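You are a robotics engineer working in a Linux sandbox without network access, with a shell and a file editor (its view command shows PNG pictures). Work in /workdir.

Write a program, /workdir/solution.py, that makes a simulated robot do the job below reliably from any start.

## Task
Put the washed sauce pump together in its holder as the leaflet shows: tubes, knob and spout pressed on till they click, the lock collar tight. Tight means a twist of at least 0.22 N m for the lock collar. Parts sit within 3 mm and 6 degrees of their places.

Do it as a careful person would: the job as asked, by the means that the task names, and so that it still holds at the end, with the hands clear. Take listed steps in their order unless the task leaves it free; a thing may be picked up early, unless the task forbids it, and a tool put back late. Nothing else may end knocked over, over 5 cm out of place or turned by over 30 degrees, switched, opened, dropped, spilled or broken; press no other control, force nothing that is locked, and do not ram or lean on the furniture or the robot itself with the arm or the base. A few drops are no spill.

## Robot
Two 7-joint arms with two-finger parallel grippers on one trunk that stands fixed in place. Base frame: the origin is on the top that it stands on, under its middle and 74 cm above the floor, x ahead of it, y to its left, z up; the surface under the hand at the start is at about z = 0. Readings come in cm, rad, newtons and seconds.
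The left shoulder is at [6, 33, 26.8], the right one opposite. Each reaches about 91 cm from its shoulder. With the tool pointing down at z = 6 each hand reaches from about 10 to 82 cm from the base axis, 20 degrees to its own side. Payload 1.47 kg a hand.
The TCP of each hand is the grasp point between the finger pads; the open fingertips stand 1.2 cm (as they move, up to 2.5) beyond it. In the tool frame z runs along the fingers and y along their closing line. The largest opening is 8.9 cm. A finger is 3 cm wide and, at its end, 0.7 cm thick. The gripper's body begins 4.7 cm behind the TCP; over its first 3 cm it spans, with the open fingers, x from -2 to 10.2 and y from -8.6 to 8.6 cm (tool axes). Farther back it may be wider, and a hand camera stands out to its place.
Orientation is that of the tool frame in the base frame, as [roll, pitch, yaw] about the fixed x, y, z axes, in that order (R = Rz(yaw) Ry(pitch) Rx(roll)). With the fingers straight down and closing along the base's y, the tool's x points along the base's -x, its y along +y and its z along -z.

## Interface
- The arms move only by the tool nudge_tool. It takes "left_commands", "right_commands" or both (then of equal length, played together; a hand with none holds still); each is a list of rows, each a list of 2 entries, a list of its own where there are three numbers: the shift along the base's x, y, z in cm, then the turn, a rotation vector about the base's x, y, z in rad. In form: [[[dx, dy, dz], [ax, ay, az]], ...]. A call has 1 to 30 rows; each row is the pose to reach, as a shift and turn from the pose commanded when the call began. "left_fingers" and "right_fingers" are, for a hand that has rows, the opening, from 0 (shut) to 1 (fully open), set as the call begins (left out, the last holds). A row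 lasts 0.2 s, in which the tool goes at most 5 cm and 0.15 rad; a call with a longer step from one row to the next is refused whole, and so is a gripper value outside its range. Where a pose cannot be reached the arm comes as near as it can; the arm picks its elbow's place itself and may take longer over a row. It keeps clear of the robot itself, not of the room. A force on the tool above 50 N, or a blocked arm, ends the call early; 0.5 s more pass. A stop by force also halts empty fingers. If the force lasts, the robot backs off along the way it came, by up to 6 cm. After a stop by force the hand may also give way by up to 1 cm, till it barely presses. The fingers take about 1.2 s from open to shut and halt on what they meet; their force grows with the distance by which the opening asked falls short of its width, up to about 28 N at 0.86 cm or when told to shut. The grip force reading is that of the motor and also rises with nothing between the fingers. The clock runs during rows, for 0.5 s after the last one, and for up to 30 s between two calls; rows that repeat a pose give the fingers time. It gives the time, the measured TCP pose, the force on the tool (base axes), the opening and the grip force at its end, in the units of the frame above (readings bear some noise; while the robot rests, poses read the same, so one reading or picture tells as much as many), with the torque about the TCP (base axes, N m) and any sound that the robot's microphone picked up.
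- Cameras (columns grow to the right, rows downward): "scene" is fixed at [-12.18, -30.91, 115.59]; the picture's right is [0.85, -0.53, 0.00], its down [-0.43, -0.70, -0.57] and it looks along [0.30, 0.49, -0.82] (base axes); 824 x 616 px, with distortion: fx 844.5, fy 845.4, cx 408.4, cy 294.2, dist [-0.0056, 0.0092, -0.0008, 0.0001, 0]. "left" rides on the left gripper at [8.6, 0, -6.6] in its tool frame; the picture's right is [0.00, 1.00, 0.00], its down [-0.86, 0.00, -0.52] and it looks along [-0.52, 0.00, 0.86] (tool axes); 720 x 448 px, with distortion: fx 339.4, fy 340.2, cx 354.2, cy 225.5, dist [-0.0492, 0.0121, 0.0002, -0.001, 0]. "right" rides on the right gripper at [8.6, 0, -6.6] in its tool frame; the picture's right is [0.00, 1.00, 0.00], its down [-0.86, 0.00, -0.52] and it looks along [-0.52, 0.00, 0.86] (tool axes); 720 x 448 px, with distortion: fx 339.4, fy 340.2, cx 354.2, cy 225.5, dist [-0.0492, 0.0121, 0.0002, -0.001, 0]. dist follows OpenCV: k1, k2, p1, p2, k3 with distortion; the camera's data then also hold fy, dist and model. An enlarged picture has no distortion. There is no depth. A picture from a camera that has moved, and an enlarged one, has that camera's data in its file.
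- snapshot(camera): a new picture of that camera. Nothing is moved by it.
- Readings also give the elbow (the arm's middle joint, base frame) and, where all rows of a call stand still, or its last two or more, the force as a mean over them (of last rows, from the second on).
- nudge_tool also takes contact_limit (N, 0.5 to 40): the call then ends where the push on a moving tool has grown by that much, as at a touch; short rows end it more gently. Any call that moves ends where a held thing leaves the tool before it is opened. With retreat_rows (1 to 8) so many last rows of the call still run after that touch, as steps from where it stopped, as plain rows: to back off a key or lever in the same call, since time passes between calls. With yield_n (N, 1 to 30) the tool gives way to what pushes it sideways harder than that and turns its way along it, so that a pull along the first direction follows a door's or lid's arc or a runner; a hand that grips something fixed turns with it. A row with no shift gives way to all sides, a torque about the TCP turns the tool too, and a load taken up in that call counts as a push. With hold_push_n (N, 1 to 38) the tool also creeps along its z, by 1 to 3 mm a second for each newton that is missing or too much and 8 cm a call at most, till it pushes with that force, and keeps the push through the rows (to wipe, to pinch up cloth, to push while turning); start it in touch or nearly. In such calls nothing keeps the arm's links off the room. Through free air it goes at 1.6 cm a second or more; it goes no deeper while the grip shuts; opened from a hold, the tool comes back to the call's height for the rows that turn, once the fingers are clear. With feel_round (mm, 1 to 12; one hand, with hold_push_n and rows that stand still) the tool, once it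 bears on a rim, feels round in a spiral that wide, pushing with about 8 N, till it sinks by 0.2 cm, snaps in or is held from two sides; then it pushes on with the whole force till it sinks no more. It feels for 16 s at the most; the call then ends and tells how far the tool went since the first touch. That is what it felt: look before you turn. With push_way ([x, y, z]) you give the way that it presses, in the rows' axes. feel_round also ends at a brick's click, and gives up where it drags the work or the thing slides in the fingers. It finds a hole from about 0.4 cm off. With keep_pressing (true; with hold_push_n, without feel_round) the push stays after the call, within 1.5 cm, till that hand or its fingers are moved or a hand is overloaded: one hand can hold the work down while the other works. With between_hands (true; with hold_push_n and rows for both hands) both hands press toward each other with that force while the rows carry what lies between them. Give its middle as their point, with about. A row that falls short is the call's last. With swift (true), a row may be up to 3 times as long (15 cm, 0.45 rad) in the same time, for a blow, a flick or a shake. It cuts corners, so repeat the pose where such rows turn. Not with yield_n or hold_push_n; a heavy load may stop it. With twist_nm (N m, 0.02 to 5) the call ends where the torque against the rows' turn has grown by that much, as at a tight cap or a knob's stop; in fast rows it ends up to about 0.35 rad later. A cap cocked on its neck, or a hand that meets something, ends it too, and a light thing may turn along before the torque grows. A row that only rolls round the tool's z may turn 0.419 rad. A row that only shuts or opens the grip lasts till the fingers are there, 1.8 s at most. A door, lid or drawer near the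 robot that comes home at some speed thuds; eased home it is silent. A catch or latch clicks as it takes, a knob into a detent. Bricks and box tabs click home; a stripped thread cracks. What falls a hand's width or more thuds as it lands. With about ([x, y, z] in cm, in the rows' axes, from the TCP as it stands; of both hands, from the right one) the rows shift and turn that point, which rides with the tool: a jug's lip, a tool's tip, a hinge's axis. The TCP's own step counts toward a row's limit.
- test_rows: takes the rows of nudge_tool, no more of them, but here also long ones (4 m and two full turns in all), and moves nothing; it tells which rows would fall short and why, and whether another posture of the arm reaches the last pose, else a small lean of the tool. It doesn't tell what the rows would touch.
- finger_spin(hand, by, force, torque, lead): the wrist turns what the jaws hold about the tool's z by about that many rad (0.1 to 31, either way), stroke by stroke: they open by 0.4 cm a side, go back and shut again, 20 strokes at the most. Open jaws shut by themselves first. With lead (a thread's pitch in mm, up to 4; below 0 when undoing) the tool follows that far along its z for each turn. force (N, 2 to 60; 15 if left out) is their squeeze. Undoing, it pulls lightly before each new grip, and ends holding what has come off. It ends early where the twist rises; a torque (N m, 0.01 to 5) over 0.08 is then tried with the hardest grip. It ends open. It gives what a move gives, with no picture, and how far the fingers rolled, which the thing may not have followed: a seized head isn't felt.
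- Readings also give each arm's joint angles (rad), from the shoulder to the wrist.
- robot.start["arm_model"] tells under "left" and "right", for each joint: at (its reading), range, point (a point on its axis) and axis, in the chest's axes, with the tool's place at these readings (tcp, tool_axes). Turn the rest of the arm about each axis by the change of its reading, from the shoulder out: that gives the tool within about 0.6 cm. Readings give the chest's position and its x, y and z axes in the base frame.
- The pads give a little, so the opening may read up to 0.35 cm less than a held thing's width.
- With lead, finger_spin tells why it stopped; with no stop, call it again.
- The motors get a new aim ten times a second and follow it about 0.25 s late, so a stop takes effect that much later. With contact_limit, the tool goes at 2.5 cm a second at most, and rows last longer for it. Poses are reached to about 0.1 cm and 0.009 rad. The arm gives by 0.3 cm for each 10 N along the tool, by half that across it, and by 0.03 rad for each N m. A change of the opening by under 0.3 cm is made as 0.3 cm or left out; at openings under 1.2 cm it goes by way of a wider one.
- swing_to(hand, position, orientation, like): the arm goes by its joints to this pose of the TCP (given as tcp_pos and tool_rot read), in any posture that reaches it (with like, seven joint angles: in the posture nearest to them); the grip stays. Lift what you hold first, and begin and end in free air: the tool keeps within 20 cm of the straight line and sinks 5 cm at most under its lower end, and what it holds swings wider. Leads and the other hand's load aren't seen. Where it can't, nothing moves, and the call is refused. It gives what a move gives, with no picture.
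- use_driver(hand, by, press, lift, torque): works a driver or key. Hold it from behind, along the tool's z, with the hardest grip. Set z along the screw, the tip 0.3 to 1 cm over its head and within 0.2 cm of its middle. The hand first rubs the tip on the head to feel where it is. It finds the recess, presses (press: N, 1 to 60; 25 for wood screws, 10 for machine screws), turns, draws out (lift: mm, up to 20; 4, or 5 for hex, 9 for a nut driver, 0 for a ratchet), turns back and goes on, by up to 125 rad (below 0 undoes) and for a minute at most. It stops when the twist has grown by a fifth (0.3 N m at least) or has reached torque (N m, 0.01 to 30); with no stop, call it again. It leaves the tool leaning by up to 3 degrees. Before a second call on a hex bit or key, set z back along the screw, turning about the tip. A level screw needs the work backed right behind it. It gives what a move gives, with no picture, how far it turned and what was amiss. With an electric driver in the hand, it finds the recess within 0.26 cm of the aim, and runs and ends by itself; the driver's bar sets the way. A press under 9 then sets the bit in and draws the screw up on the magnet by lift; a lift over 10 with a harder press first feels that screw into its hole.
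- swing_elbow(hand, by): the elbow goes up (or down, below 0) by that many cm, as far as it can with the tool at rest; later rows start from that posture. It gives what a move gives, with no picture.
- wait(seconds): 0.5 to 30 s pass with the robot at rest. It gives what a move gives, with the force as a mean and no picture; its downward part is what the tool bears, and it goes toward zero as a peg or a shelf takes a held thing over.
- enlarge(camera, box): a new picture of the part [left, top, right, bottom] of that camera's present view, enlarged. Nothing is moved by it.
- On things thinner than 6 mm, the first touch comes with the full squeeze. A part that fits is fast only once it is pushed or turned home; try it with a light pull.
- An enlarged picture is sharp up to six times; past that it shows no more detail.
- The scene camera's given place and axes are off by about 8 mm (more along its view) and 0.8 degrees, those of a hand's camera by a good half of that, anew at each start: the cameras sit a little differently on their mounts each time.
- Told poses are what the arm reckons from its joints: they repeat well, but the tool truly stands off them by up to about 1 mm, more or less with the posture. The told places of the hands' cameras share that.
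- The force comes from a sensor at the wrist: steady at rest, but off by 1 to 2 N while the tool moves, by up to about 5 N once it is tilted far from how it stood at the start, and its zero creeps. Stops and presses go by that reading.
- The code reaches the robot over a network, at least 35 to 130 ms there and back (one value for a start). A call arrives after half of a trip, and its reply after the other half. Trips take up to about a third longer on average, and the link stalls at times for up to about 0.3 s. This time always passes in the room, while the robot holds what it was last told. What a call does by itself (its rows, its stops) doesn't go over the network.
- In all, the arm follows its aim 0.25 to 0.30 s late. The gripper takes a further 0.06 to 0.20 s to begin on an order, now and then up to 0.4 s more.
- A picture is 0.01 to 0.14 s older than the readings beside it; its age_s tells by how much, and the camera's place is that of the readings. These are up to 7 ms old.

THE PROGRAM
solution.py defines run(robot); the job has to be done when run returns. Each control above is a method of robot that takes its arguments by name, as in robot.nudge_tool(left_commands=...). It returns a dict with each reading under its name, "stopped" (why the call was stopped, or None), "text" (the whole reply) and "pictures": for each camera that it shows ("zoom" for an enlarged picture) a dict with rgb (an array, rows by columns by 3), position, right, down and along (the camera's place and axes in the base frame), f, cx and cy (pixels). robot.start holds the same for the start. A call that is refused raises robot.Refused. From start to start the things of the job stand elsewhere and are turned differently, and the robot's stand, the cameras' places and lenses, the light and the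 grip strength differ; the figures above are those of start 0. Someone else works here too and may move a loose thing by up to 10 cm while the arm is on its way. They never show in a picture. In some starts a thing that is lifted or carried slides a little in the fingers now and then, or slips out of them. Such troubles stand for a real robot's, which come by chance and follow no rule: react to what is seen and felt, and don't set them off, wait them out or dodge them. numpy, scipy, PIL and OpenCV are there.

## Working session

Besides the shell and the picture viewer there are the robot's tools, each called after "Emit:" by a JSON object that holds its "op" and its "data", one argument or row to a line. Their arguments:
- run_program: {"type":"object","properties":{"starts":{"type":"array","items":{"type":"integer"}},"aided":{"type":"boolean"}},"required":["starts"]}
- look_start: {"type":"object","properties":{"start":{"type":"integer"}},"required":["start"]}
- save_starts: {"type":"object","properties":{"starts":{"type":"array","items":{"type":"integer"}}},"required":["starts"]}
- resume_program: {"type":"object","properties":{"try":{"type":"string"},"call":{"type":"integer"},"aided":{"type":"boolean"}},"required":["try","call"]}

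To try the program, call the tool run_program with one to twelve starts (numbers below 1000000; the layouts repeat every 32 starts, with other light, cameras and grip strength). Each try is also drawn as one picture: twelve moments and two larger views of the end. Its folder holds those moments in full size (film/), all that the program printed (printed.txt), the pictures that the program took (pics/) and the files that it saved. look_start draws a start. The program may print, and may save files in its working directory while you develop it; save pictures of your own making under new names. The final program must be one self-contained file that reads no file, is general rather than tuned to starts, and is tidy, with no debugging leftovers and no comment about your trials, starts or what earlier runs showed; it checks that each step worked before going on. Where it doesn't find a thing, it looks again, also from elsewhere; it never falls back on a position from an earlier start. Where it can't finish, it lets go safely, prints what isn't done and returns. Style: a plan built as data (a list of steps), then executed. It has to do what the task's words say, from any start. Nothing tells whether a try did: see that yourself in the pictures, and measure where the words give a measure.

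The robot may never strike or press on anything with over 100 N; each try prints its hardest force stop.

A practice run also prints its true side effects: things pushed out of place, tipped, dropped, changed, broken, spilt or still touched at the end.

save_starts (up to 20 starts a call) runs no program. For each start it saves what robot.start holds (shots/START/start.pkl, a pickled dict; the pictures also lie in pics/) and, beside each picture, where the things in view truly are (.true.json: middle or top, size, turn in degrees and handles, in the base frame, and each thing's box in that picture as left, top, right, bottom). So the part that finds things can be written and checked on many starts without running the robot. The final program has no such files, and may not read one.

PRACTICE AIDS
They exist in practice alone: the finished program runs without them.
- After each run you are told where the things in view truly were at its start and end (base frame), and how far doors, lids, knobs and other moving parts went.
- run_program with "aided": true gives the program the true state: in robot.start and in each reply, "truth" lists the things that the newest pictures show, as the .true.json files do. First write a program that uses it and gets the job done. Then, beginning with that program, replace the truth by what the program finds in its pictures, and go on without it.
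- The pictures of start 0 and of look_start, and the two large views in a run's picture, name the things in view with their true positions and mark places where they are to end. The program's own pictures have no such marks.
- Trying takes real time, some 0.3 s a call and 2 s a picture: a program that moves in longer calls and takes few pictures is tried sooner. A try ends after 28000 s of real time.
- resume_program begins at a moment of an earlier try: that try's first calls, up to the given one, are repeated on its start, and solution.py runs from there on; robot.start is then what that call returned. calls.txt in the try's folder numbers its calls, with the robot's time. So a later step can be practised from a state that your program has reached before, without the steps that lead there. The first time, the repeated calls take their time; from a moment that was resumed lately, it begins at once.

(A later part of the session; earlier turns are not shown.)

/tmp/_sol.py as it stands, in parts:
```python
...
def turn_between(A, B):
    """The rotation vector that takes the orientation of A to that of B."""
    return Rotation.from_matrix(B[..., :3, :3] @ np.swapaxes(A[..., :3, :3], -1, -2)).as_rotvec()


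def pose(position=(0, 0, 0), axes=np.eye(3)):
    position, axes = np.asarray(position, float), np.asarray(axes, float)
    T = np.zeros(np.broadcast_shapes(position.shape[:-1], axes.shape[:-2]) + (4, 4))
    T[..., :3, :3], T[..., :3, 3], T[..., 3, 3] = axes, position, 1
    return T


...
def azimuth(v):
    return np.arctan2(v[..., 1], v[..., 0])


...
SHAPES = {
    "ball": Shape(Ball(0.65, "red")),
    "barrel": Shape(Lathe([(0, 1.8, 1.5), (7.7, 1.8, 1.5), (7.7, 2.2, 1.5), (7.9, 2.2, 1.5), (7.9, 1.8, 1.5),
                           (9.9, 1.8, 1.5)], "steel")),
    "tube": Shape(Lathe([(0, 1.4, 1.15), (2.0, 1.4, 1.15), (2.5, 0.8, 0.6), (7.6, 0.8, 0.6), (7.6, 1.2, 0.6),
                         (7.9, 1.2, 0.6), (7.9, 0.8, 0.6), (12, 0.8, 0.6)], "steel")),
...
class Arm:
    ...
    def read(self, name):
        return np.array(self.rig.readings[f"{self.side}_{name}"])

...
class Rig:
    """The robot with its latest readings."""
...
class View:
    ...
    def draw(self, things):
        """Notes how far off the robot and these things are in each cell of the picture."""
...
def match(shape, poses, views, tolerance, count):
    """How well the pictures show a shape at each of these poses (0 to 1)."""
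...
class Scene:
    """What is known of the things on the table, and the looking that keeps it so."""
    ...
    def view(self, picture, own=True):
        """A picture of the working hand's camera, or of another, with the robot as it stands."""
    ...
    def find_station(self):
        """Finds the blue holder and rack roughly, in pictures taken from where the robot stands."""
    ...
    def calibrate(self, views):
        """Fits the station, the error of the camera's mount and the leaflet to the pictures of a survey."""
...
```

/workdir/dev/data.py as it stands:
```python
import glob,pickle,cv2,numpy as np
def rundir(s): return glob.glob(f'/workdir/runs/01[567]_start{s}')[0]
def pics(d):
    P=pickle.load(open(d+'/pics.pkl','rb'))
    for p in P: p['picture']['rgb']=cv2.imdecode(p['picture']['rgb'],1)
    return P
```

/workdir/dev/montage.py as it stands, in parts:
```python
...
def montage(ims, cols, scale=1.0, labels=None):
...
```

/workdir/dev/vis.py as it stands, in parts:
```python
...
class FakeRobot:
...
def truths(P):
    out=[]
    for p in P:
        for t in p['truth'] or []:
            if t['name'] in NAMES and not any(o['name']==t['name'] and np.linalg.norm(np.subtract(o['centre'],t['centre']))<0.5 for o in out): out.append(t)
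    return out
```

```bash
cd /workdir && cat dev/mech.py dev/truthscene.py dev/plantest.py dev/vis.py dev/findtest.py
```

```text
SURVEY=[(-5.4,20,180),(-5.4,0,180),(-5.4,-20,180),(3,-10,-90),(16,-28,180),(13.4,-20,0),(-7,-20,0),(13.4,0,0),(3,18,90),(16,28,180),(13.4,20,0),(-7,20,0)]
def park(rig,sc):
    a=rig.right; rel=Relief([Thing('leaflet',pose((50,y,0))) for y in(-50,-10,30,70)])
    G=pose((12,-66,38),downward(0.))
    log('park',a.go(G,rel,floor=28))
def survey(rig,sc):
    T=list(rig.robot.start['truth'])
    tube=[t for t in T if t['name']=='outlet tube'][0]['centre']; S=np.array([tube[0]-14.5,tube[1]-16,0])
    rel=Relief([Thing('station',pose(S)),Thing('leaflet',pose(S+[21,0,0])),Thing('mast',pose())])
    park(rig,sc); a=rig.left; T=[]
    for x,y,yaw in SURVEY:
        k=a.polar(pose(S+[x,y,31],downward(np.radians(yaw)))[None]); k[0,0]=np.clip(k[0,0],29,62); k[0,3]=np.clip(k[0,3],-2.7,2.7); ok=a.go(a.from_polar(k)[0],rel,floor=27); log('survey',x,y,yaw,ok)
        T+=sc.snap(a,'survey')
    sc.load_truth([dict(name='sauce pump leaflet',centre=S+[31,0,0],yaw=-90)]+T+list(rig.robot.start['truth']),FLIP)
    log({n:p.middle for n,p in sc.parts.items()})
def tool_at(a,seat,dz): return shifted(seat,dz*UP)@inverse(a.load.T)
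def hover(sc,H,name,entry):
    a=sc.rig.left; H.make_handy(name); log('== take',name)
    assert H.take(name,a,True)
    sc.snap(a,'held '+name,apply(a.tool@a.load.T,a.load.shape.middle[None])[0],2*a.load.shape.reach+3)
    seat=sc.seat(name)
    R=downward(-np.pi/2)@a.load.T[:3,:3]; seat[:3,:3]=spin(azimuth(R[:,0])) if name not in('cover','spout') else seat[:3,:3]
    rel=Relief(sc.things())
    assert a.go(tool_at(a,seat,entry+3.5),rel,then=[tool_at(a,seat,0)])
    a.settle(tool_at(a,seat,entry+3.5))
    t=sc.snap(a,'over '+name,seat[:3,3]+(entry+2.5)*UP,10); t=[x for x in t if NAMES.get(x['name'])==a.load.kind]
    log('  held at',Thing(a.load.kind,a.tool@a.load.T).middle,[(x['centre'],x['yaw'],x['tilt']) for x in t])
    a.move(tool_at(a,seat,entry+0.4)); a.settle(tool_at(a,seat,entry+0.4),a.load.T[:3,3])
    return a,seat
def down(a,dz,limit=3,step=0.2):
    z0=a.aim; r=a.run([shifted(z0,-z*UP) for z in steps(0,dz,step)[1:]],contact_limit=limit); return r
def where(sc,a,name):
    t=sc.snap(a,'state '+name); log('  TRUTH',[(NAMES[x['name']],x['centre'],x['yaw'],x['tilt']) for x in t if x['name'] in NAMES and np.linalg.norm((x['centre']-sc.foot.T[:3,3])[:2])<7])
def press(a,n=20,d=0.2,limit=42):
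    F0=a.read('force')
    for k in range(n):
        side=(a.read('force')-F0)*[1,1,0]*0.025*(k>0)
        r=a.run([shifted(a.aim,side-d*UP)]*3)
        if r['stopped'] or r.get('heard') or abs(r['left_force'][2])>limit: break
def done(sc,H,a,name,seat,gap=0.7,rise=7):
    p=H.let_go(a,name,gap); p.T=seat; sc.built.add(name); a.move(shifted(a.aim,rise*UP)); sc.snap(a,'done '+name,p.middle,12); where(sc,a,name)
FLIP=False
def early(sc,H):
    for n in('ball 1','ball 2'):
        a,seat=hover(sc,H,n,1.4); down(a,0.35); done(sc,H,a,n,seat,0.5)
    for n in('barrel','tube'):
        a,seat=hover(sc,H,n,1.5); down(a,2.2,4); press(a); a.move(shifted(a.tool,0.05*UP)); done(sc,H,a,n,seat)
    a,seat=hover(sc,H,'spring',8.4); down(a,3.4); done(sc,H,a,'spring',seat,0.5)
    a,seat=hover(sc,H,'plunger',3.9); down(a,4.6); done(sc,H,a,'plunger',seat)
    a,seat=hover(sc,H,'cover',8.1); down(a,4.1,step=0.4); a.settle(tool_at(a,seat,4.4),a.load.T[:3,3]); down(a,4.7); done(sc,H,a,'cover',seat,rise=10)
def run(robot):
    rig=Rig(Spy(robot)); sc=Scene(rig); H=Handler(sc)
    survey(rig,sc)
    b=sc.parts['barrel']
    if b.T[1,2]>0: b.T=truth_pose(dict(name='pump barrel',centre=b.middle,yaw=np.degrees(azimuth(b.T[:3,2]))+180,tilt=87))
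    for n in SEATS: log('== handy',n); H.make_handy(n)
    early(sc,H)
    a,seat=hover(sc,H,'collar',7.3); down(a,5,step=0.4); down(a,3.2); where(sc,a,'collar')
    save(sc,rig,'collar')
    late(sc,H,a,seat)
def save(sc,rig,tag):
    log('SAVE',tag,rig.robot.n)
    pickle.dump(dict(parts={n:(p.kind,p.T) for n,p in sc.parts.items()},built=sc.built,foot=sc.foot.T,leaflet=sc.leaflet.T,aim=rig.left.aim,load=rig.left.load and (rig.left.load.kind,rig.left.load.T)),open(f'state_{tag}.pkl','wb'))
def twist(a,angle,**k):
    c=a.aim[:3,3].copy(); r=a.run([turned(a.aim,x*UP,c) for x in steps(0,angle,0.14)[1:]],**k)
    if 'hold_push_n' in k: a.aim[2,3]=a.tool[2,3]
    return r
def late(sc,H,a,seat):
    twist(a,0.9,hold_push_n=3)
    for k in range(12):
        r=twist(a,-1.8,hold_push_n=4,twist_nm=0.3); where(sc,a,'collar')
        if r['stopped']: break
        a.fingers(5.5); twist(a,1.8); a.fingers(0)
    sc.snap(a,'screwed',seat[:3,3],10)
    done(sc,H,a,'collar',seat,0.4,rise=10); save(sc,sc.rig,'rings')
    for n,e in(('ring 1',5.6),('ring 2',4.4)):
        a,seat=hover(sc,H,n,e); down(a,e+0.6,step=0.3); done(sc,H,a,n,seat,0.5,rise=9)
    save(sc,sc.rig,'knob')
    a,seat=hover(sc,H,'knob',1.2); down(a,1.5); press(a,22,0.3); where(sc,a,'knob'); a.move(shifted(a.tool,1.5*UP)); done(sc,H,a,'knob',seat)
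    a,seat=hover(sc,H,'spout',1.5); down(a,2.2); press(a); a.move(shifted(a.tool,0.05*UP)); done(sc,H,a,'spout',seat,rise=12)


# ======== dev: truth-based scene
import pickle,time
np.set_printoptions(precision=2,suppress=True,linewidth=170)
NAMES={'valve ball':'ball','return spring':'spring','plunger':'plunger','pump cover':'cover','portion ring':'ring','outlet tube':'tube','lock collar':'collar','red knob':'knob','swivel spout':'spout','pump barrel':'barrel','valve foot':'foot','sauce pump leaflet':'leaflet'}
def truth_pose(t,flip=False):
    k=NAMES[t['name']]; yaw=np.radians(t['yaw']); tilt=np.radians(t['tilt'])
    if k in('barrel','plunger','spring','tube') and t['tilt']>30: R=spin(yaw+np.pi*flip)@rotation([0,tilt,0])
    elif k in('cover','spout'): R=spin(yaw)
    else: R=np.eye(3)
    T=pose(np.array(t['centre'])-R@SHAPES[k].middle,R)
    for lv in (0,0.8):
        if t['tilt']<3 and abs(T[2,3]-lv)<0.12: T[2,3]=lv
    return T
SEATS={'ball 1':(*BIG,2.65),'ball 2':(*SMALL,2.65),'barrel':(*BIG,2.6),'tube':(*SMALL,2.6),'spring':(*BIG,4.1),'plunger':(*BIG,8.6),'cover':(0,0,10.5),'collar':(*BIG,11.3),'ring 1':(*BIG,13.0),'ring 2':(*BIG,14.2),'knob':(*BIG,17.4),'spout':(*SMALL,13.1)}
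class Scene:
    def __init__(s,rig): s.rig=rig; s.parts={}; s.built=set(); s.hands={}; s.pics=[]
    def things(s,without=None): return [s.station,s.foot,s.leaflet,Thing('mast',pose())]+[p for p in s.parts.values() if p is not without]
    def loose(s): return [n for n in s.parts if n not in s.built]
    def seat(s,name): return s.foot.T@pose(SEATS[name],spin(-np.pi/2))
    def finished_pump(s): return [Thing(n.split()[0],s.seat(n)) for n in SEATS]
    def shut_hand(s,kind):
        if kind not in s.hands: s.hands[kind]=Hand(GRIPS[kind].width)
        return s.hands[kind]
    def distance(s,a,b): return cKDTree(a.points(0.5)).query(b.points(0.5))[0].min()
    def lying_on(s,part):
        own=Relief([part]); out=[]
        for n in s.loose():
            o=s.parts[n]
            if o is not part and np.linalg.norm(o.middle-part.middle)<o.shape.reach+part.shape.reach:
                p=o.points(0.3); h=own.top(p,0.1); over=h>0
                if over.sum()>3 and np.mean(p[over,2]-h[over])>0: out.append(n)
        return out
    def crowds_the_foot(s,part):
        p=np.abs(apply(inverse(s.foot.T),part.points(0.5)))
        return bool((((p[:,0]<7.5)&(p[:,1]<9)&(p[:,2]>3.8))|((p[:,0]<3)&(p[:,1]<5.5))).any())
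    def load_truth(s,T,flip=False):
        for t in T:
            k=NAMES.get(t['name'])
            if k=='foot': s.foot=Thing('foot',pose((*t['centre'][:2],0))); s.station=Thing('station',s.foot.T.copy())
            elif k=='leaflet': s.leaflet=Thing('leaflet',pose((t['centre'][0]-9.65,t['centre'][1],0),spin(np.radians(t['yaw']+90) if abs(t['yaw']+90)<30 else 0.)))
            elif k:
                P=Thing(k,truth_pose(t,flip))
                if any(o.kind==k and np.linalg.norm(o.middle-P.middle)<0.5 for o in s.parts.values()): continue
                n=k if k not in('ball','ring') else k+(' 2' if k+' 1' in s.parts else ' 1')
                s.parts[n]=P
    def snap(s,arm,tag,at=None,size=12):
        r=s.rig.call('snapshot',camera=arm.side) if at is None else None
        if at is not None:
            C=arm.tool@MOUNT; c=apply(inverse(C),at[None])[0]; u=339.4*c[:2]/c[2]+[354.2,225.5]; h=min(220,339.4*size/c[2]/2); u=np.clip(u,[1.6*h,h],[719-1.6*h,447-h])
            r=s.rig.call('enlarge',camera=arm.side,box=[int(x) for x in (u[0]-1.6*h,u[1]-h,u[0]+1.6*h,u[1]+h)])
        p=dict(list(r['pictures'].values())[0]); p['rgb']=cv2.imencode('.png',p['rgb'])[1]
        s.pics.append(dict(picture=p,tag=tag,side=arm.side,readings={k:v for k,v in s.rig.readings.items() if k not in('pictures','text','arm_model','truth')},truth=r.get('truth'),load=None if not arm.load else (arm.load.kind,arm.load.T)))
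        pickle.dump(s.pics,open('pics.pkl','wb'))
        return r.get('truth') or []
    def last_look(s,arm,name):
        part=s.parts[name]; T=[t for t in s.snap(arm,'look '+name,part.middle,2*part.shape.reach+5) if NAMES.get(t['name'])==part.kind]
        T.sort(key=lambda t:np.linalg.norm(t['centre']-part.middle))
        log('  look',name,part.middle,T[:1] and (T[0]['centre'],T[0]['yaw'],T[0]['tilt']))
        if not T: raise Trouble('not seen')
        d=np.array(T[0]['centre'])-part.middle; d[2]*=abs(d[2])>0.12; part.T=shifted(part.T,d)
        if np.linalg.norm(d)>0.8: part.T=truth_pose(T[0]); raise Trouble('moved')
MOUNT=pose((8.6,0,-6.6),Rotation.from_euler('xyz',(-31.1,0,90),degrees=True).as_matrix())
LOG=[]
def log(*a):
    with open('log.txt','a') as f: print(*a,file=f)
class Spy:
    def __init__(s,robot): s.r=robot; s.start=robot.start; s.Refused=robot.Refused; s.n=0
    def __getattr__(s,name):
        def f(**k):
            s.n+=1
            try: r=getattr(s.r,name)(**k)
            except s.r.Refused as e: log(s.n,name,'REFUSED',str(e)[:300]); raise
            h='right' if 'right_commands' in k or k.get('hand')=='right' else 'left'
            opt={a:(round(b,2) if isinstance(b,float) else b) for a,b in k.items() if 'commands' not in a and a not in('position','orientation','like','hand')}
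            if h+'_tcp_pos' in r:
                extra={a:b for a,b in r.items() if a not in('stopped','text','t','truth','pictures','chest position','chest axes') and not a.startswith(('left_','right_')) and 'joints allow' not in a and 'so far' not in a and 'stopped in' not in a}
                log(s.n,f"t{r['t']}",name[:5],h[0],len(k.get(h+'_commands',())),opt or '','p',r[h+'_tcp_pos'],'r',r[h+'_tool_rot'],'F',r[h+'_force'],'M',r[h+'_wrist_torque'],'w',r[h+'_grip_width'],r[h+'_grip_force'],'q',np.array(r[h+'_joint angles']),(r['stopped'] or '')[:90],extra or '')
            elif name=='test_rows':
                if 'every row' not in r['text']: log(s.n,'test',h,r['text'][:330].replace('\n',' '))
            else: log(s.n,name,opt)
            return r
        return f
import sys,time; sys.path.insert(0,'/workdir/dev')
from lib import *
import numpy as np
S=load(extra=open('/workdir/dev/truthscene.py').read())
for s in map(int,sys.argv[1:]):
  for flip in (False,True):
    class R: start=pickle.load(open(f'/workdir/shots/{s}/start.pkl','rb'))
    rig=S.Rig(R); sc=S.Scene(rig)
    rig.readings['right_joint angles']=[-1.4,-0.7,0,2.3,0,1.5,0]
    T=sum((json.load(open(f'/workdir/shots/{s}/pics/000_{c}.true.json'))['things'] for c in('scene','left','right')),[])
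    tube=[t for t in T if t['name']=='outlet tube'][0]['centre']
    sc.load_truth([dict(name='valve foot',centre=[tube[0]-14.5,tube[1]-16]),dict(name='sauce pump leaflet',centre=[tube[0]+16.5,tube[1]-16],yaw=-90)]+T,flip)
    H=S.Handler(sc); out=[]; t0=time.time()
    for n,p in sc.parts.items():
        if flip and S.lean(p.T)<0.5: continue
        if H.is_handy(n): continue
        r=None
        for c,o,g in H.grasps(rig.left,p,False,sc.things(without=p)):
            pl=next(H.free_places(rig.left,p,g),None)
            if pl is not None:
                r=f"c{c:.1f} gap{(o-S.GRIPS[p.kind].width)/2:.1f} tilt{np.degrees(np.pi-S.lean(p.T@g)):.0f}/{np.degrees(np.pi-S.lean(pl@g)):.0f}"; break
        out.append(f"{n}({p.middle[0]:.0f},{p.middle[1]:.0f}) {sc.lying_on(p) or ''} {r or 'NONE!!!'}")
    print(s,' | '.join(out),f'{time.time()-t0:.0f}s')
import sys,time,copy,json; sys.path.insert(0,'/workdir/dev')
from data import *; from montage import montage; import lib
S=lib.load(); globals().update({k:v for k,v in vars(S).items() if not k.startswith('__')})
np.set_printoptions(precision=2,suppress=True,linewidth=170)
NAMES={'valve ball':'ball','return spring':'spring','plunger':'plunger','pump cover':'cover','portion ring':'ring','outlet tube':'tube','lock collar':'collar','red knob':'knob','swivel spout':'spout','pump barrel':'barrel','valve foot':'foot','sauce pump leaflet':'leaflet'}
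def readpic(f):
    p=json.load(open(f[:-4]+'.json')); p=dict(p.get('camera',p)) if isinstance(p.get('camera'),dict) else p; p['rgb']=cv2.imread(f)[...,::-1].copy(); return p
class FakeRobot:
    def __init__(s,d):
        s.start=pickle.load(open(d+'/start.pkl','rb'))
        if 'pictures' not in s.start: s.start['pictures']={n:readpic(f'{d}/pics/000_{n}.png') for n in('scene','left','right')}
    def snapshot(s,camera): return dict(pictures={camera:s.start['pictures'][camera]})
def overlay(v,things,others=(),scale=1,box=None):
    im=cv2.resize(v.image[...,::-1].copy(),None,fx=scale,fy=scale,interpolation=cv2.INTER_CUBIC)
    for t in things:
        pl=apply(t.T,v.outline(t,[o for o in (*things,*others) if o is not t])[0]); u,w,_=v.pixels(local(v.camera,pl))
        for a,b in zip(u,w): cv2.circle(im,(int(((a+.5)*scale-.5)*16),int(((b+.5)*scale-.5)*16)),14,(255,0,255),-1,cv2.LINE_AA,4)
    return im if box is None else im[box[1]*scale:box[3]*scale,box[0]*scale:box[2]*scale]
def truths(P):
    out=[]
    for p in P:
        for t in p['truth'] or []:
            if t['name'] in NAMES and not any(o['name']==t['name'] and np.linalg.norm(np.subtract(o['centre'],t['centre']))<0.5 for o in out): out.append(t)
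    return out
exec(open('/workdir/dev/vis.py').read())
def test(s):
    d=rundir(s); P=pics(d); R=FakeRobot(d); rig=Rig(R); sc=Scene(rig); t0=time.time()
    T=truths(P+[dict(truth=R.start['truth'])]); F=np.array([*[t for t in T if t['name']=='valve foot'][0]['centre'][:2],0]); out=[]
    ok=sc.find_station(); e=sc.station.T[:3,3]-F; out.append(f"st {'' if ok else '**NO**'}{np.linalg.norm(e):.1f} {np.degrees(azimuth(sc.station.T[:3,0])):.0f}")
    V=[]
    for p in P[2:]: rig.readings.update(p['readings']); V.append(sc.view(p['picture']))
    ok=sc.calibrate(V); off=sc.station.T[:3,3]-F; out.append(f"cal {'' if ok else '**NO**'}{np.linalg.norm(off):.2f}")
    L=[t for t in T if 'leaflet' in t['name']][0]; e=(sc.leaflets[0].middle-L['centre'])[:2]; dy=np.degrees(azimuth(sc.leaflets[0].T[:3,0]))-L['yaw']-90
    if len(sc.leaflets)>1 or np.abs(e).max()>0.5 or abs(dy)>1.5: out.append(f'**leaf {len(sc.leaflets)} {e} {dy:.1f}**')
    def note(_,name,th,score):
        k=kind_of(name); c=[t for t in T if NAMES[t['name']]==k]
        if th is None: out.append(f'**{k} NONE**'); return
        t=min(c,key=lambda t:np.linalg.norm(t['centre']-th.middle)); e=th.middle-t['centre']-off; tl=np.degrees(lean(th.T))
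        dt=0 if k=='ball' else min(abs(tl-t['tilt']),abs(180-tl-t['tilt']) if k in('spring','ring','cover') else 999)
        bad=np.linalg.norm(e)>0.25 or dt>4 or score<WANTED[name]
        out.append(f"{k[:2]} {100*score:.0f}"+(f" **{e} tilt {tl:.0f}/{t['tilt']}**" if bad else ''))
    sc.note=note; t1=time.time(); sc.take_stock(V)
    print(s,f'{t1-t0:.0f}+{time.time()-t1:.0f}s','|'.join(out),flush=True)
    pickle.dump(dict(parts={n:(p.kind,p.T) for n,p in sc.parts.items()},station=sc.station.T,leaflet=sc.leaflets[0].T),open(f'/workdir/dev/found/{s}.pkl','wb'))
    return sc,V
if __name__=='__main__':
    for s in sys.argv[1:]: sc,V=test(int(s))
```

View /workdir/start0/pics/000_scene.png

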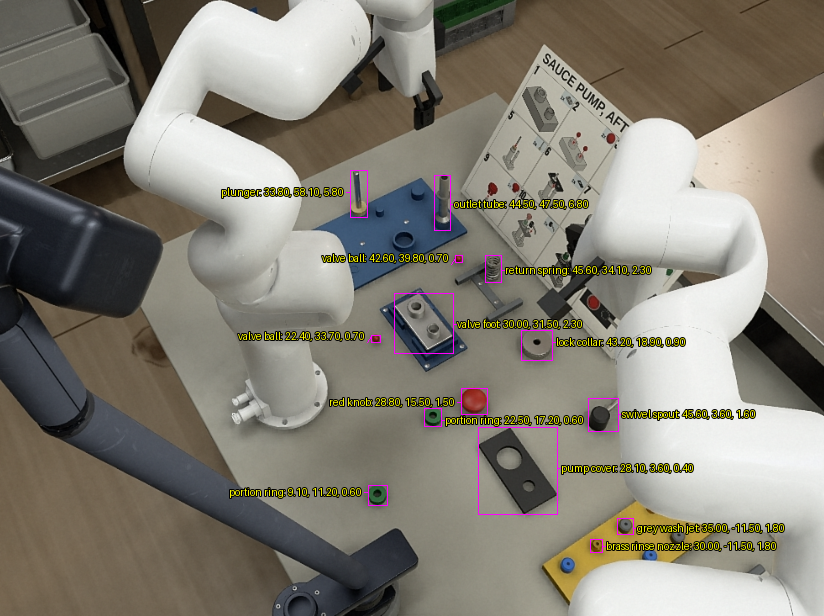

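```bash
cd /workdir && ls runs runs/014_start64 runs/014_start64/film && cat dev/lib.py dev/data.py dev/montage.py; sleep 420; cat /tmp/a.txt /tmp/b.txt
```

```text
runs:
003_start1
004_start0
005_start0
006_start0
007_start0
008_start0
009_start0
010_start26
010_start30
010_start5
011_start0
012_start0
013_start32
013_start64
013_start96
014_start64
015_start128
015_start129
015_start130
015_start131
015_start132
015_start133
015_start134
015_start135
015_start136
015_start137
015_start138
016_start139
016_start140
016_start141
016_start142
016_start143
016_start144
016_start145
016_start146
016_start147
016_start148
016_start149
017_start150
017_start151
017_start152
017_start153
017_start154
017_start155
017_start156
017_start157
017_start158
017_start159

runs/014_start64:
calls.txt
film
film.png
log.txt
pics
pics.pkl
printed.txt
solution.py
state_collar.pkl
state_knob.pkl
state_rings.pkl

runs/014_start64/film:
00_0s.png
01_30s.png
02_54s.png
03_97s.png
04_121s.png
05_157s.png
06_197s.png
07_246s.png
08_307s.png
09_428s.png
10_531s.png
11_653s.png
import glob,sys,os,types,pickle,json
def load(files=None,extra=''):
    src=''.join(open(f).read() for f in (files or sorted(glob.glob('/workdir/src/[a-z]_*.py'))))+extra
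    open('/tmp/_sol.py','w').write(src)
    m=types.ModuleType('sol'); sys.modules['sol']=m; exec(compile(src,'/tmp/_sol.py','exec'),m.__dict__); return m
import glob,pickle,cv2,numpy as np
def rundir(s): return glob.glob(f'/workdir/runs/01[567]_start{s}')[0]
def pics(d):
    P=pickle.load(open(d+'/pics.pkl','rb'))
    for p in P: p['picture']['rgb']=cv2.imdecode(p['picture']['rgb'],1)
    return P
import sys, cv2, numpy as np
def montage(ims, cols, scale=1.0, labels=None):
    ims=[cv2.resize(i,None,fx=scale,fy=scale,interpolation=cv2.INTER_AREA if scale<1 else cv2.INTER_CUBIC) for i in ims]
    h=max(i.shape[0] for i in ims); w=max(i.shape[1] for i in ims)
    rows=(len(ims)+cols-1)//cols
    M=np.zeros((rows*h,cols*w,3),np.uint8)
    for k,i in enumerate(ims):
        if i.ndim==2: i=cv2.cvtColor(i,cv2.COLOR_GRAY2BGR)
        r,c=divmod(k,cols); M[r*h:r*h+i.shape[0],c*w:c*w+i.shape[1]]=i
        if labels: cv2.putText(M,str(labels[k]),(c*w+4,r*h+18),0,0.6,(0,255,255),2)
    return M
if __name__=='__main__':
    out=sys.argv[1]; cols=int(sys.argv[2]); sc=float(sys.argv[3]); fs=sys.argv[4:]
    cv2.imwrite(out,montage([cv2.imread(f) for f in fs],cols,sc,[f.replace('/pics','').replace('.png','')[-22:] for f in fs]))
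128 4+27s st 0.8 0|cal 0.25|co 70|kn 74|sp 64|pl 61|ba 60|ri 76|ri 72 **[-0.08 -0.04 -0.24] tilt 2/0**|ba 86|ba 81|co 70|sp 62
129 4+29s st 2.7 -2|cal 0.13|co 83|kn 78|sp 64|pl 66|ba 62|ri 78|ri 76|ba 77|ba 75|co 74|sp 69
130 4+29s st 0.4 1|cal 0.13|co 75|kn 74|sp 59|pl 63|ba 55|ri 75|ri 74|ba 82|ba 82|co 66|sp 57
131 4+31s st 1.5 -0|cal 0.10|**leaf 1 [ 0.48 -0.54] -0.1**|co 75|kn 79|sp 63|pl 65|ba 64|ri 76|ri 76|ba 82|ba 77|co 74|sp 64
132 4+30s st 0.6 0|cal 0.14|co 77|kn 76|sp 55|pl 57|ba 66|ri 79|ri 78|ba 84|ba 80|co 74|sp 66
133 5+32s st 3.8 1|cal 0.14|co 74|kn 74|sp 63|pl 56|ba 57|ri 74|ri 62|ba 81|ba 73|co 64|sp 63
134 5+30s st 1.9 -0|cal 0.17|co 78|kn 76|sp 57|pl 63|ba 53|ri 74|ri 73|ba 86|ba 82|co 70|sp 69
135 5+39s st 23.0 86|cal **NO**16.32|**leaf 1 [-20.74  48.71] 89.9**|co 73 **[  0.53 -16.54  -0.25] tilt 12/12**|kn 75 **[  0.48 -16.48  -0.23] tilt 1/0**|sp 33 **[-48.8   48.03   0.4 ] tilt 84/0**|pl 63 **[  0.47 -16.37  -0.18] tilt 0/0**|ba 30 **[ 15.62 -49.22   3.16] tilt 34/86**|tu 57 **[  0.53 -16.51   0.  ] tilt 0/0**|ri 74 **[  0.48 -16.43  -0.22] tilt 2/0**|ri 31 **[  0.46 -16.45   0.95] tilt 2/0**|ba 84 **[  0.54 -16.49  -0.27] tilt 0/0**|ba 72 **[  0.56 -16.52  -0.27] tilt 0/0**|co 69 **[  0.44 -16.51  -0.29] tilt 1/0**|sp 62 **[  0.58 -16.46  -0.3 ] tilt 0/0**
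136 4+28s st 0.8 -1|cal 0.11|co 75|kn 75|sp 66|pl 56|ba 55|ri 77|ri 51 **[-0.07 -0.07  0.3 ] tilt 25/0**|ba 84|ba 84|co 69|sp 64
137 4+38s st 17.6 88|cal **NO**17.29|**leaf 1 [-25.44  49.03] 90.1**|co 70 **[ -4.9  -16.44  -0.24] tilt 0/0**|kn 67 **[ -4.85 -16.4   -0.05] tilt 0/0**|sp 34 **[ 4.79  8.16 -0.64] tilt 161/0**|pl 55 **[ -4.96 -16.42  -0.2 ] tilt 0/0**|ba 58 **[ -4.94 -16.49  -0.24] tilt 87/87**|tu 52 **[ -4.95 -16.4    0.  ] tilt 0/0**|ri 70 **[ -4.9  -16.48  -0.15] tilt 2/0**|ri 71 **[ -4.93 -16.36  -0.23] tilt 1/0**|ba 80 **[ -4.9  -16.43  -0.22] tilt 0/0**|ba 73 **[ -4.9  -16.45  -0.15] tilt 0/0**|co 56 **[46.87 50.54  0.62] tilt 90/0**|sp 58 **[ -4.96 -16.55  -0.13] tilt 1/0**
138 5+34s st 1.2 -1|cal 0.38|co 46 **[-0.57  0.16 -0.88] tilt 4/4**|kn 46|sp 39 **[-0.46 -0.41 -0.77] tilt 2/0**|pl 31 **[-0.42 -0.11 -0.75] tilt 0/0**|ba 38 **[-0.76  0.   -0.75] tilt 89/87**|tu 32 **[ 0.   -0.03  0.19] tilt 0/0**|ri 42 **[-0.48 -0.12 -0.72] tilt 7/0**|ri 35 **[-0.98 -0.    0.  ] tilt 0/0**|ba 44 **[-20.15  -5.84   0.62] tilt 0/0**|ba 42 **[-0.23 -0.24 -0.94] tilt 0/0**|co 43 **[-0.71 -0.19 -0.59] tilt 12/0**|sp 44 **[-0.68  0.19 -0.85] tilt 0/0**
144 4+30s st 1.5 -1|cal 0.11|co 76|kn 63|sp 64|pl 64|ba 64|ri 76|ri 64|ba 83|ba 68|co 74|sp 66
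145 4+30s st 1.6 0|cal 0.11|**leaf 1 [-0.13  0.69] 0.4**|co 83|kn 76|sp 57|pl 62|ba 54|ri 77|ri 75|ba 85|ba 71|co 73|sp 66
146 5+30s st 2.0 1|cal 0.11|co 82|kn 68|sp 63|pl 63|ba 52|ri 78|ri 74|ba 86|ba 84|co 68|sp 65
147 5+32s st 8.9 -1|cal 0.01|co 75|kn 77|sp 61|pl 62|ba 61|ri 79|ri 77|ba 86|ba 79|co 71|sp 66
148 5+31s st 0.9 0|cal 0.14|co 71|kn 77|sp 58|pl 62|ba 62|ri 61 **[-0.04  0.02 -0.05] tilt 6/0**|ri 55 **[-0.02 -0.   -0.07] tilt 6/0**|ba 85|ba 70|co 70|sp 66
149 5+31s st 2.0 -1|cal 0.03|co 78|kn 78|sp 67|pl 55|ba 60|ri 78|ri 77|ba 83|ba 79|co 69|sp 66
150 5+31s st 2.0 0|cal 0.14|co 80|kn 79|sp 58|pl 65|ba 63|ri 79|ri 78|ba 89|ba 73|co 63|sp 65
151 4+29s st 0.5 2|cal 0.15|**leaf 1 [0.19 1.1 ] 1.5**|co 54 **[ 0.08  0.04 -0.31] tilt 6/14**|kn 78|sp 64|pl 62|ba 58|ri 79|ri 69|ba 86|ba 71|co 72|sp 67
152 5+31s st 1.3 0|cal 0.18|**leaf 1 [0.66 0.03] 0.6**|co 84|kn 77|sp 60|pl 63|ba 61|ri 72|ri 76|ba 85|ba 79|co 74|sp 69
153 5+32s st 0.6 0|cal 0.17|**leaf 1 [0.54 0.17] -0.4**|co 75|kn 76|sp 66|pl 54|ba 58|ri 79|ri 76|ba 82|ba 80|co 68|sp 59 **[-0.08  0.05 -0.35] tilt 0/0**
154 5+20s st 34.4 -90|cal **NO**35.98|**leaf 4 [-67.61   1.11] -89.8**|co 64 **[-6.46 23.43  1.21] tilt 41/19**|kn 14 **[26.27 17.48  0.12] tilt 88/0**|sp 43 **[-7.36 53.79  0.01] tilt 154/0**|**plunger NONE**|ba 43 **[14.   25.82  5.96] tilt 142/87**|tu 60 **[ 20.02 -29.98   0.  ] tilt 0/0**|**ring NONE**|**ring NONE**|ba 80 **[ 20.   -29.96  -0.05] tilt 0/0**|ba 79 **[ 19.98 -29.96  -0.05] tilt 0/0**|co 55 **[39.55  1.45  1.12] tilt 81/0**|sp 69 **[ 20.   -30.03  -0.05] tilt 0/0**
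155 5+28s st 1.1 -1|cal 0.13|**leaf 1 [0.53 0.11] -0.1**|co 76|kn 78|sp 64|pl 57|ba 63|ri 73|ri 74|ba 79|ba 78|co 73|sp 69
```

```bash
cd /workdir; pgrep -f findtest; tail -n 5 /tmp/a.txt; tail -n 4 /tmp/b.txt; cat dev/collect.py
```

```text
139 4+30s st 0.7 1|cal 0.14|co 74|kn 77|sp 61|pl 64|ba 55|ri 74|ri 73|ba 86|ba 84|co 68|sp 62
140 4+31s st 1.4 -0|cal 0.20|co 83|kn 76|sp 66|pl 44|ba 60|ri 75|ri 72|ba 85|ba 85|co 61|sp 64
141 4+31s st 0.8 -0|cal 0.14|co 79|kn 77|sp 66|pl 62|ba 61|ri 78|ri 76|ba 87|ba 77|co 73|sp 63
142 4+31s st 1.3 0|cal 0.23|co 76|kn 74|sp 61|pl 39 **[-0.23  0.1   0.04] tilt 96/96**|ba 53|ri 72|ri 71|ba 79|ba 76|co 69|sp 61
143 5+28s st 0.4 -0|cal 0.18|co 79|kn 76|sp 64|pl 40 **[-0.22  0.17  0.04] tilt 96/96**|ba 52|ri 75|ri 72|ba 82|ba 78|co 69|sp 61
156 5+30s st 0.3 -1|cal 0.04|co 83|kn 74|sp 62|pl 65|ba 58|ri 77|ri 76|ba 86|ba 51 **[-0.07  0.16  0.4 ] tilt 0/0**|co 72|sp 66
157 4+30s st 0.8 -1|cal 0.19|**leaf 1 [ 0.67 -0.09] -0.1**|co 72|kn 74 **[-0.23 -0.1  -0.05] tilt 0/0**|sp 64|pl 55|ba 59|ri 77|ri 56|ba 80|ba 75|co 66|sp 66
158 4+31s st 0.9 -0|cal 0.09|co 83|kn 75|sp 63|pl 61|ba 53|ri 76|ri 75|ba 78|ba 77|co 72|sp 63
159 5+31s st 0.7 -2|cal 0.18|co 69|kn 78|sp 64|pl 51|ba 51|ri 78|ri 74|ba 85|ba 80|co 71|sp 67
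def run(robot):
    rig=Rig(Spy(robot)); sc=Scene(rig)
    pickle.dump({k:v for k,v in robot.start.items() if k!='pictures'},open('start.pkl','wb'))
    T=list(robot.start['truth'])
    tube=[t for t in T if t['name']=='outlet tube'][0]['centre']; S=np.array([tube[0]-14.5,tube[1]-16,0])
    rel=Relief([Thing('station',pose(S)),Thing('leaflet',pose(S+[21,0,0])),Thing('mast',pose())])
    park(rig,sc); a=rig.left
    r=rig.call('snapshot',camera='scene'); p=dict(r['pictures']['scene']); p['rgb']=cv2.imencode('.png',p['rgb'])[1]
    sc.pics.append(dict(picture=p,tag='scene',side='scene',truth=r.get('truth'),readings={k:v for k,v in rig.readings.items() if k not in('pictures','text','arm_model','truth')}))
    sc.snap(a,'survey')
    for x,y,yaw in [(16,28,180),(-5.4,20,180),(3,18,90),(13.4,20,0),(-7,20,0),(13.4,0,0),(-7,-20,0),(13.4,-20,0),(3,-10,-90),(-5.4,0,180),(-5.4,-20,180),(16,-28,180)]:
        k=a.polar(pose(S+[x,y,31],downward(np.radians(yaw)))[None]); k[0,0]=np.clip(k[0,0],29,62); k[0,3]=np.clip(k[0,3],-2.7,2.7)
        ok=a.go(a.from_polar(k)[0],rel,floor=27); log('survey',x,y,yaw,ok)
        sc.snap(a,'survey')
```

```bash
cd /workdir && python - <<'E'
import sys; sys.path.insert(0,'dev')
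from data import *; from montage import montage
ims=[];labs=[]
for s in (135,137,154,147):
    d=rundir(s); P=pics(d)
    for n in('scene','left','right'): ims.append(cv2.resize(cv2.imread(f'{d}/pics/000_{n}.png'),(412,300))); labs.append(f'{s} {n}')
    for p in P[:2]: ims.append(cv2.resize(p['picture']['rgb'][...,::-1],(412,300))); labs.append(p['tag']+p['side'])
cv2.imwrite('dev/m0.png',montage(ims,5,0.9,labs))
E
```

```text
(no output)
```

View /workdir/dev/m0.png

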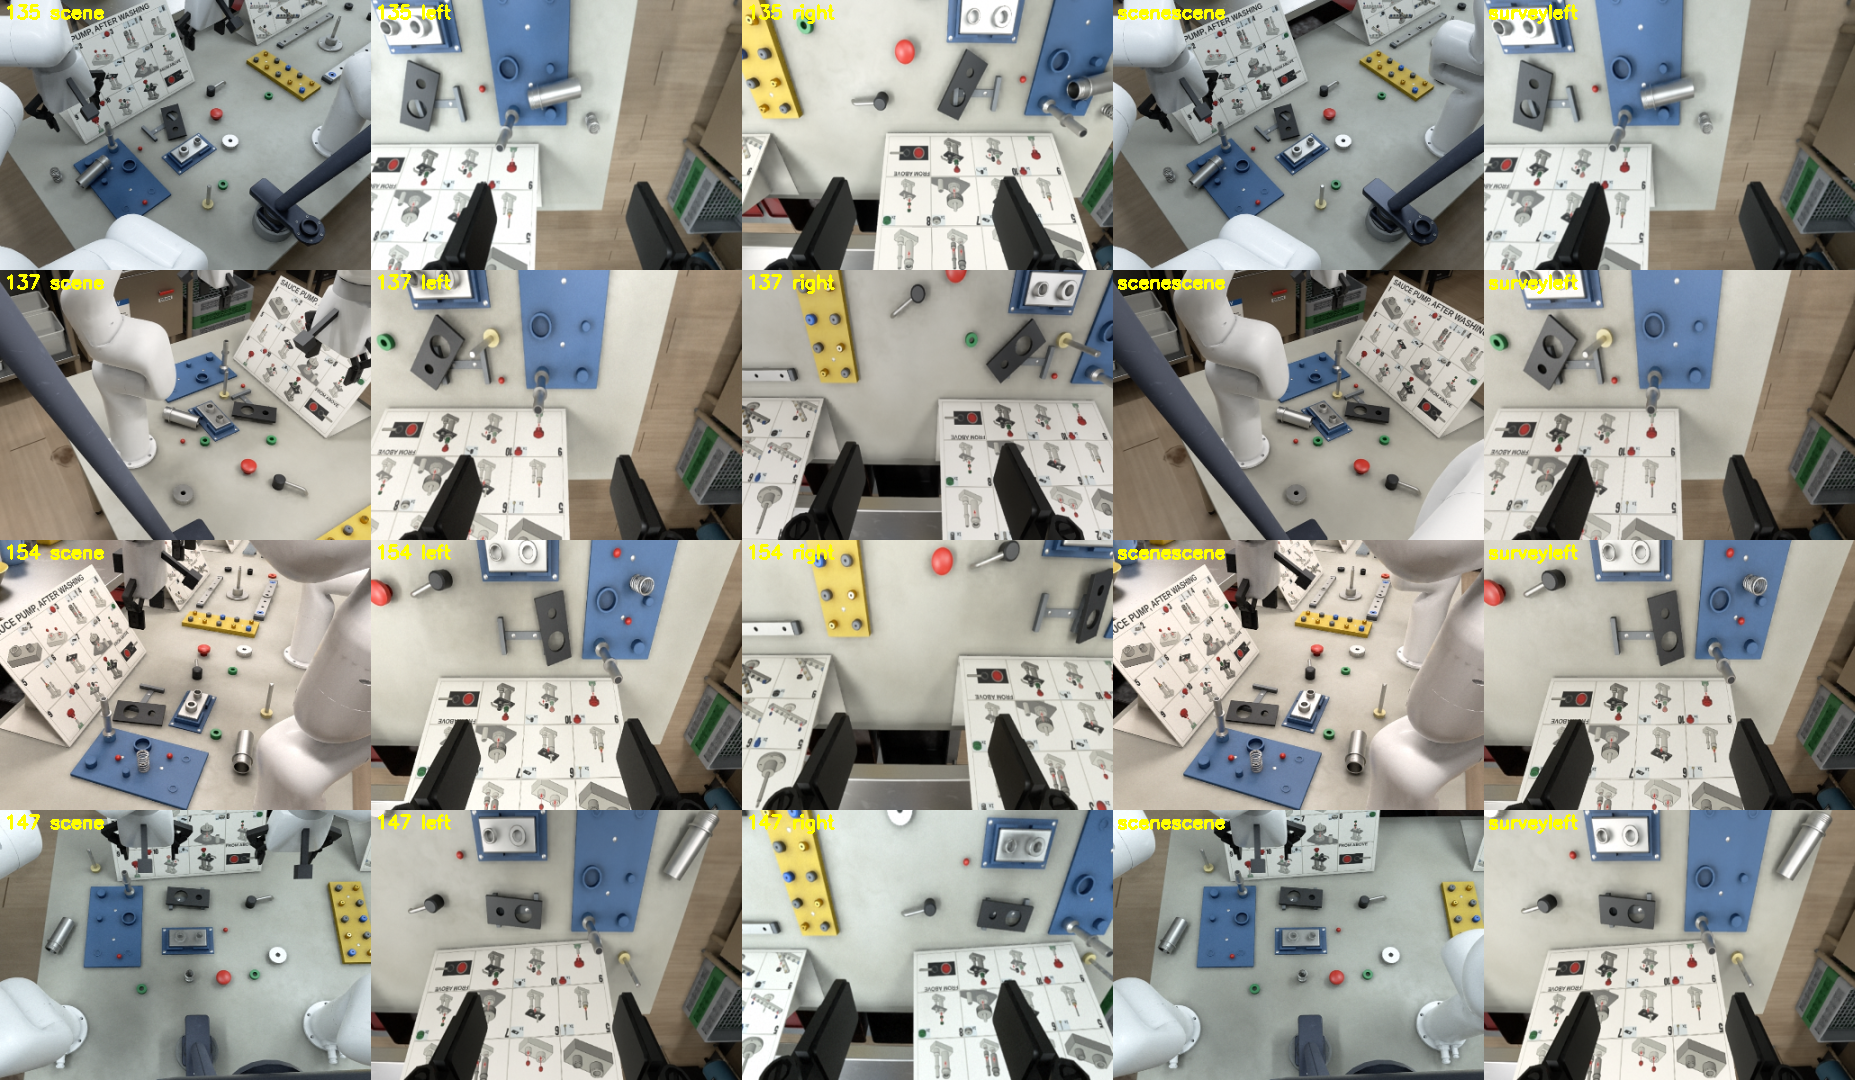

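```bash
cd /workdir && cat > dev/sttest.py <<'E'
exec(open('/workdir/dev/vis.py').read())
def test(s):
    d=rundir(s); P=pics(d); R=FakeRobot(d); rig=Rig(R); sc=Scene(rig); t0=time.time()
    T=truths(P+[dict(truth=R.start['truth'])]); F=np.array([*[t for t in T if t['name']=='valve foot'][0]['centre'][:2],0]); out=[]
    V0=[sc.view(R.start['pictures'][n],own=False) for n in('scene','left','right')]
    ok=sc.find_station(); e=sc.station.T[:3,3]-F
    for v in V0: v.draw([])
    out.append(f"st {ok} {np.linalg.norm(e):.1f} {np.degrees(azimuth(sc.station.T[:3,0])):.0f} sc {match(SHAPES['plates'],np.array([sc.station.T,pose(F)]),V0,0.5,200)} {time.time()-t0:.1f}s")
    if '-c' in sys.argv:
        V=[]
        for p in P[2:]: rig.readings.update(p['readings']); V.append(sc.view(p['picture']))
        import sol
        f0=sol.fit
        def spy(*a,**k):
            q=f0(*a,**k); out.append(f'{q:.2f}'); return q
        sol.fit=spy; t0=time.time()
        ok=sc.calibrate(V); sol.fit=f0; off=sc.station.T[:3,3]-F; out.append(f"cal {ok} {off} mount {sc.mount_error[:3,3]} {np.degrees(turn_between(np.eye(4),sc.mount_error))} {time.time()-t0:.1f}s")
    print(s,' '.join(out),flush=True)
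for s in sys.argv[1:]:
    if s!='-c': test(int(s))
E
export OMP_NUM_THREADS=1 OPENBLAS_NUM_THREADS=1; python dev/sttest.py -c 135 137 154 147 138 132 128
```

```text
135 st True 37.9 -95 sc [0.34 0.21] 1.7s 0.42 0.43 0.42 0.42 0.42 0.43 cal False [-19.93  29.88   0.  ] mount [-0.58 -0.08 -0.13] [0.5  0.27 0.2 ] 2.8s
137 st True 17.6 89 sc [0.38 0.25] 1.5s 0.30 0.30 0.30 0.30 0.30 0.30 cal False [ 4.89 16.58 -0.  ] mount [ 0.59 -0.72 -0.3 ] [-0.04  0.02 -0.08] 2.2s
154 st True 34.1 -88 sc [0.39 0.19] 1.4s 0.41 0.41 0.41 0.41 0.41 0.41 cal False [-20.03  29.89   0.  ] mount [ 0.1  -0.14  0.37] [-0.48  0.99 -0.03] 2.6s
147 st True 8.9 -1 sc [0.4  0.26] 1.7s 0.91 0.91 cal True [-0.01  0.   -0.  ] mount [ 0.22 -0.32 -0.61] [ 0.4   0.21 -0.27] 2.4s
138 st True 36.0 -86 sc [0.23 0.18] 1.7s 0.32 0.31 0.32 0.31 0.32 0.32 cal False [-20.05  30.1   -0.  ] mount [-0.19  0.52  1.12] [-0.13 -0.18  0.02] 2.5s
132 st True 0.1 0 sc [0.3  0.28] 1.2s 0.91 0.91 cal True [ 0.01 -0.14  0.  ] mount [ 0.55 -0.05 -1.33] [0.4  0.28 0.08] 2.1s
128 st True 0.8 -0 sc [0.3  0.27] 1.4s 0.90 0.90 cal True [0.14 0.2  0.  ] mount [0.26 0.22 1.24] [-0.15 -0.32 -0.17] 2.1s
```

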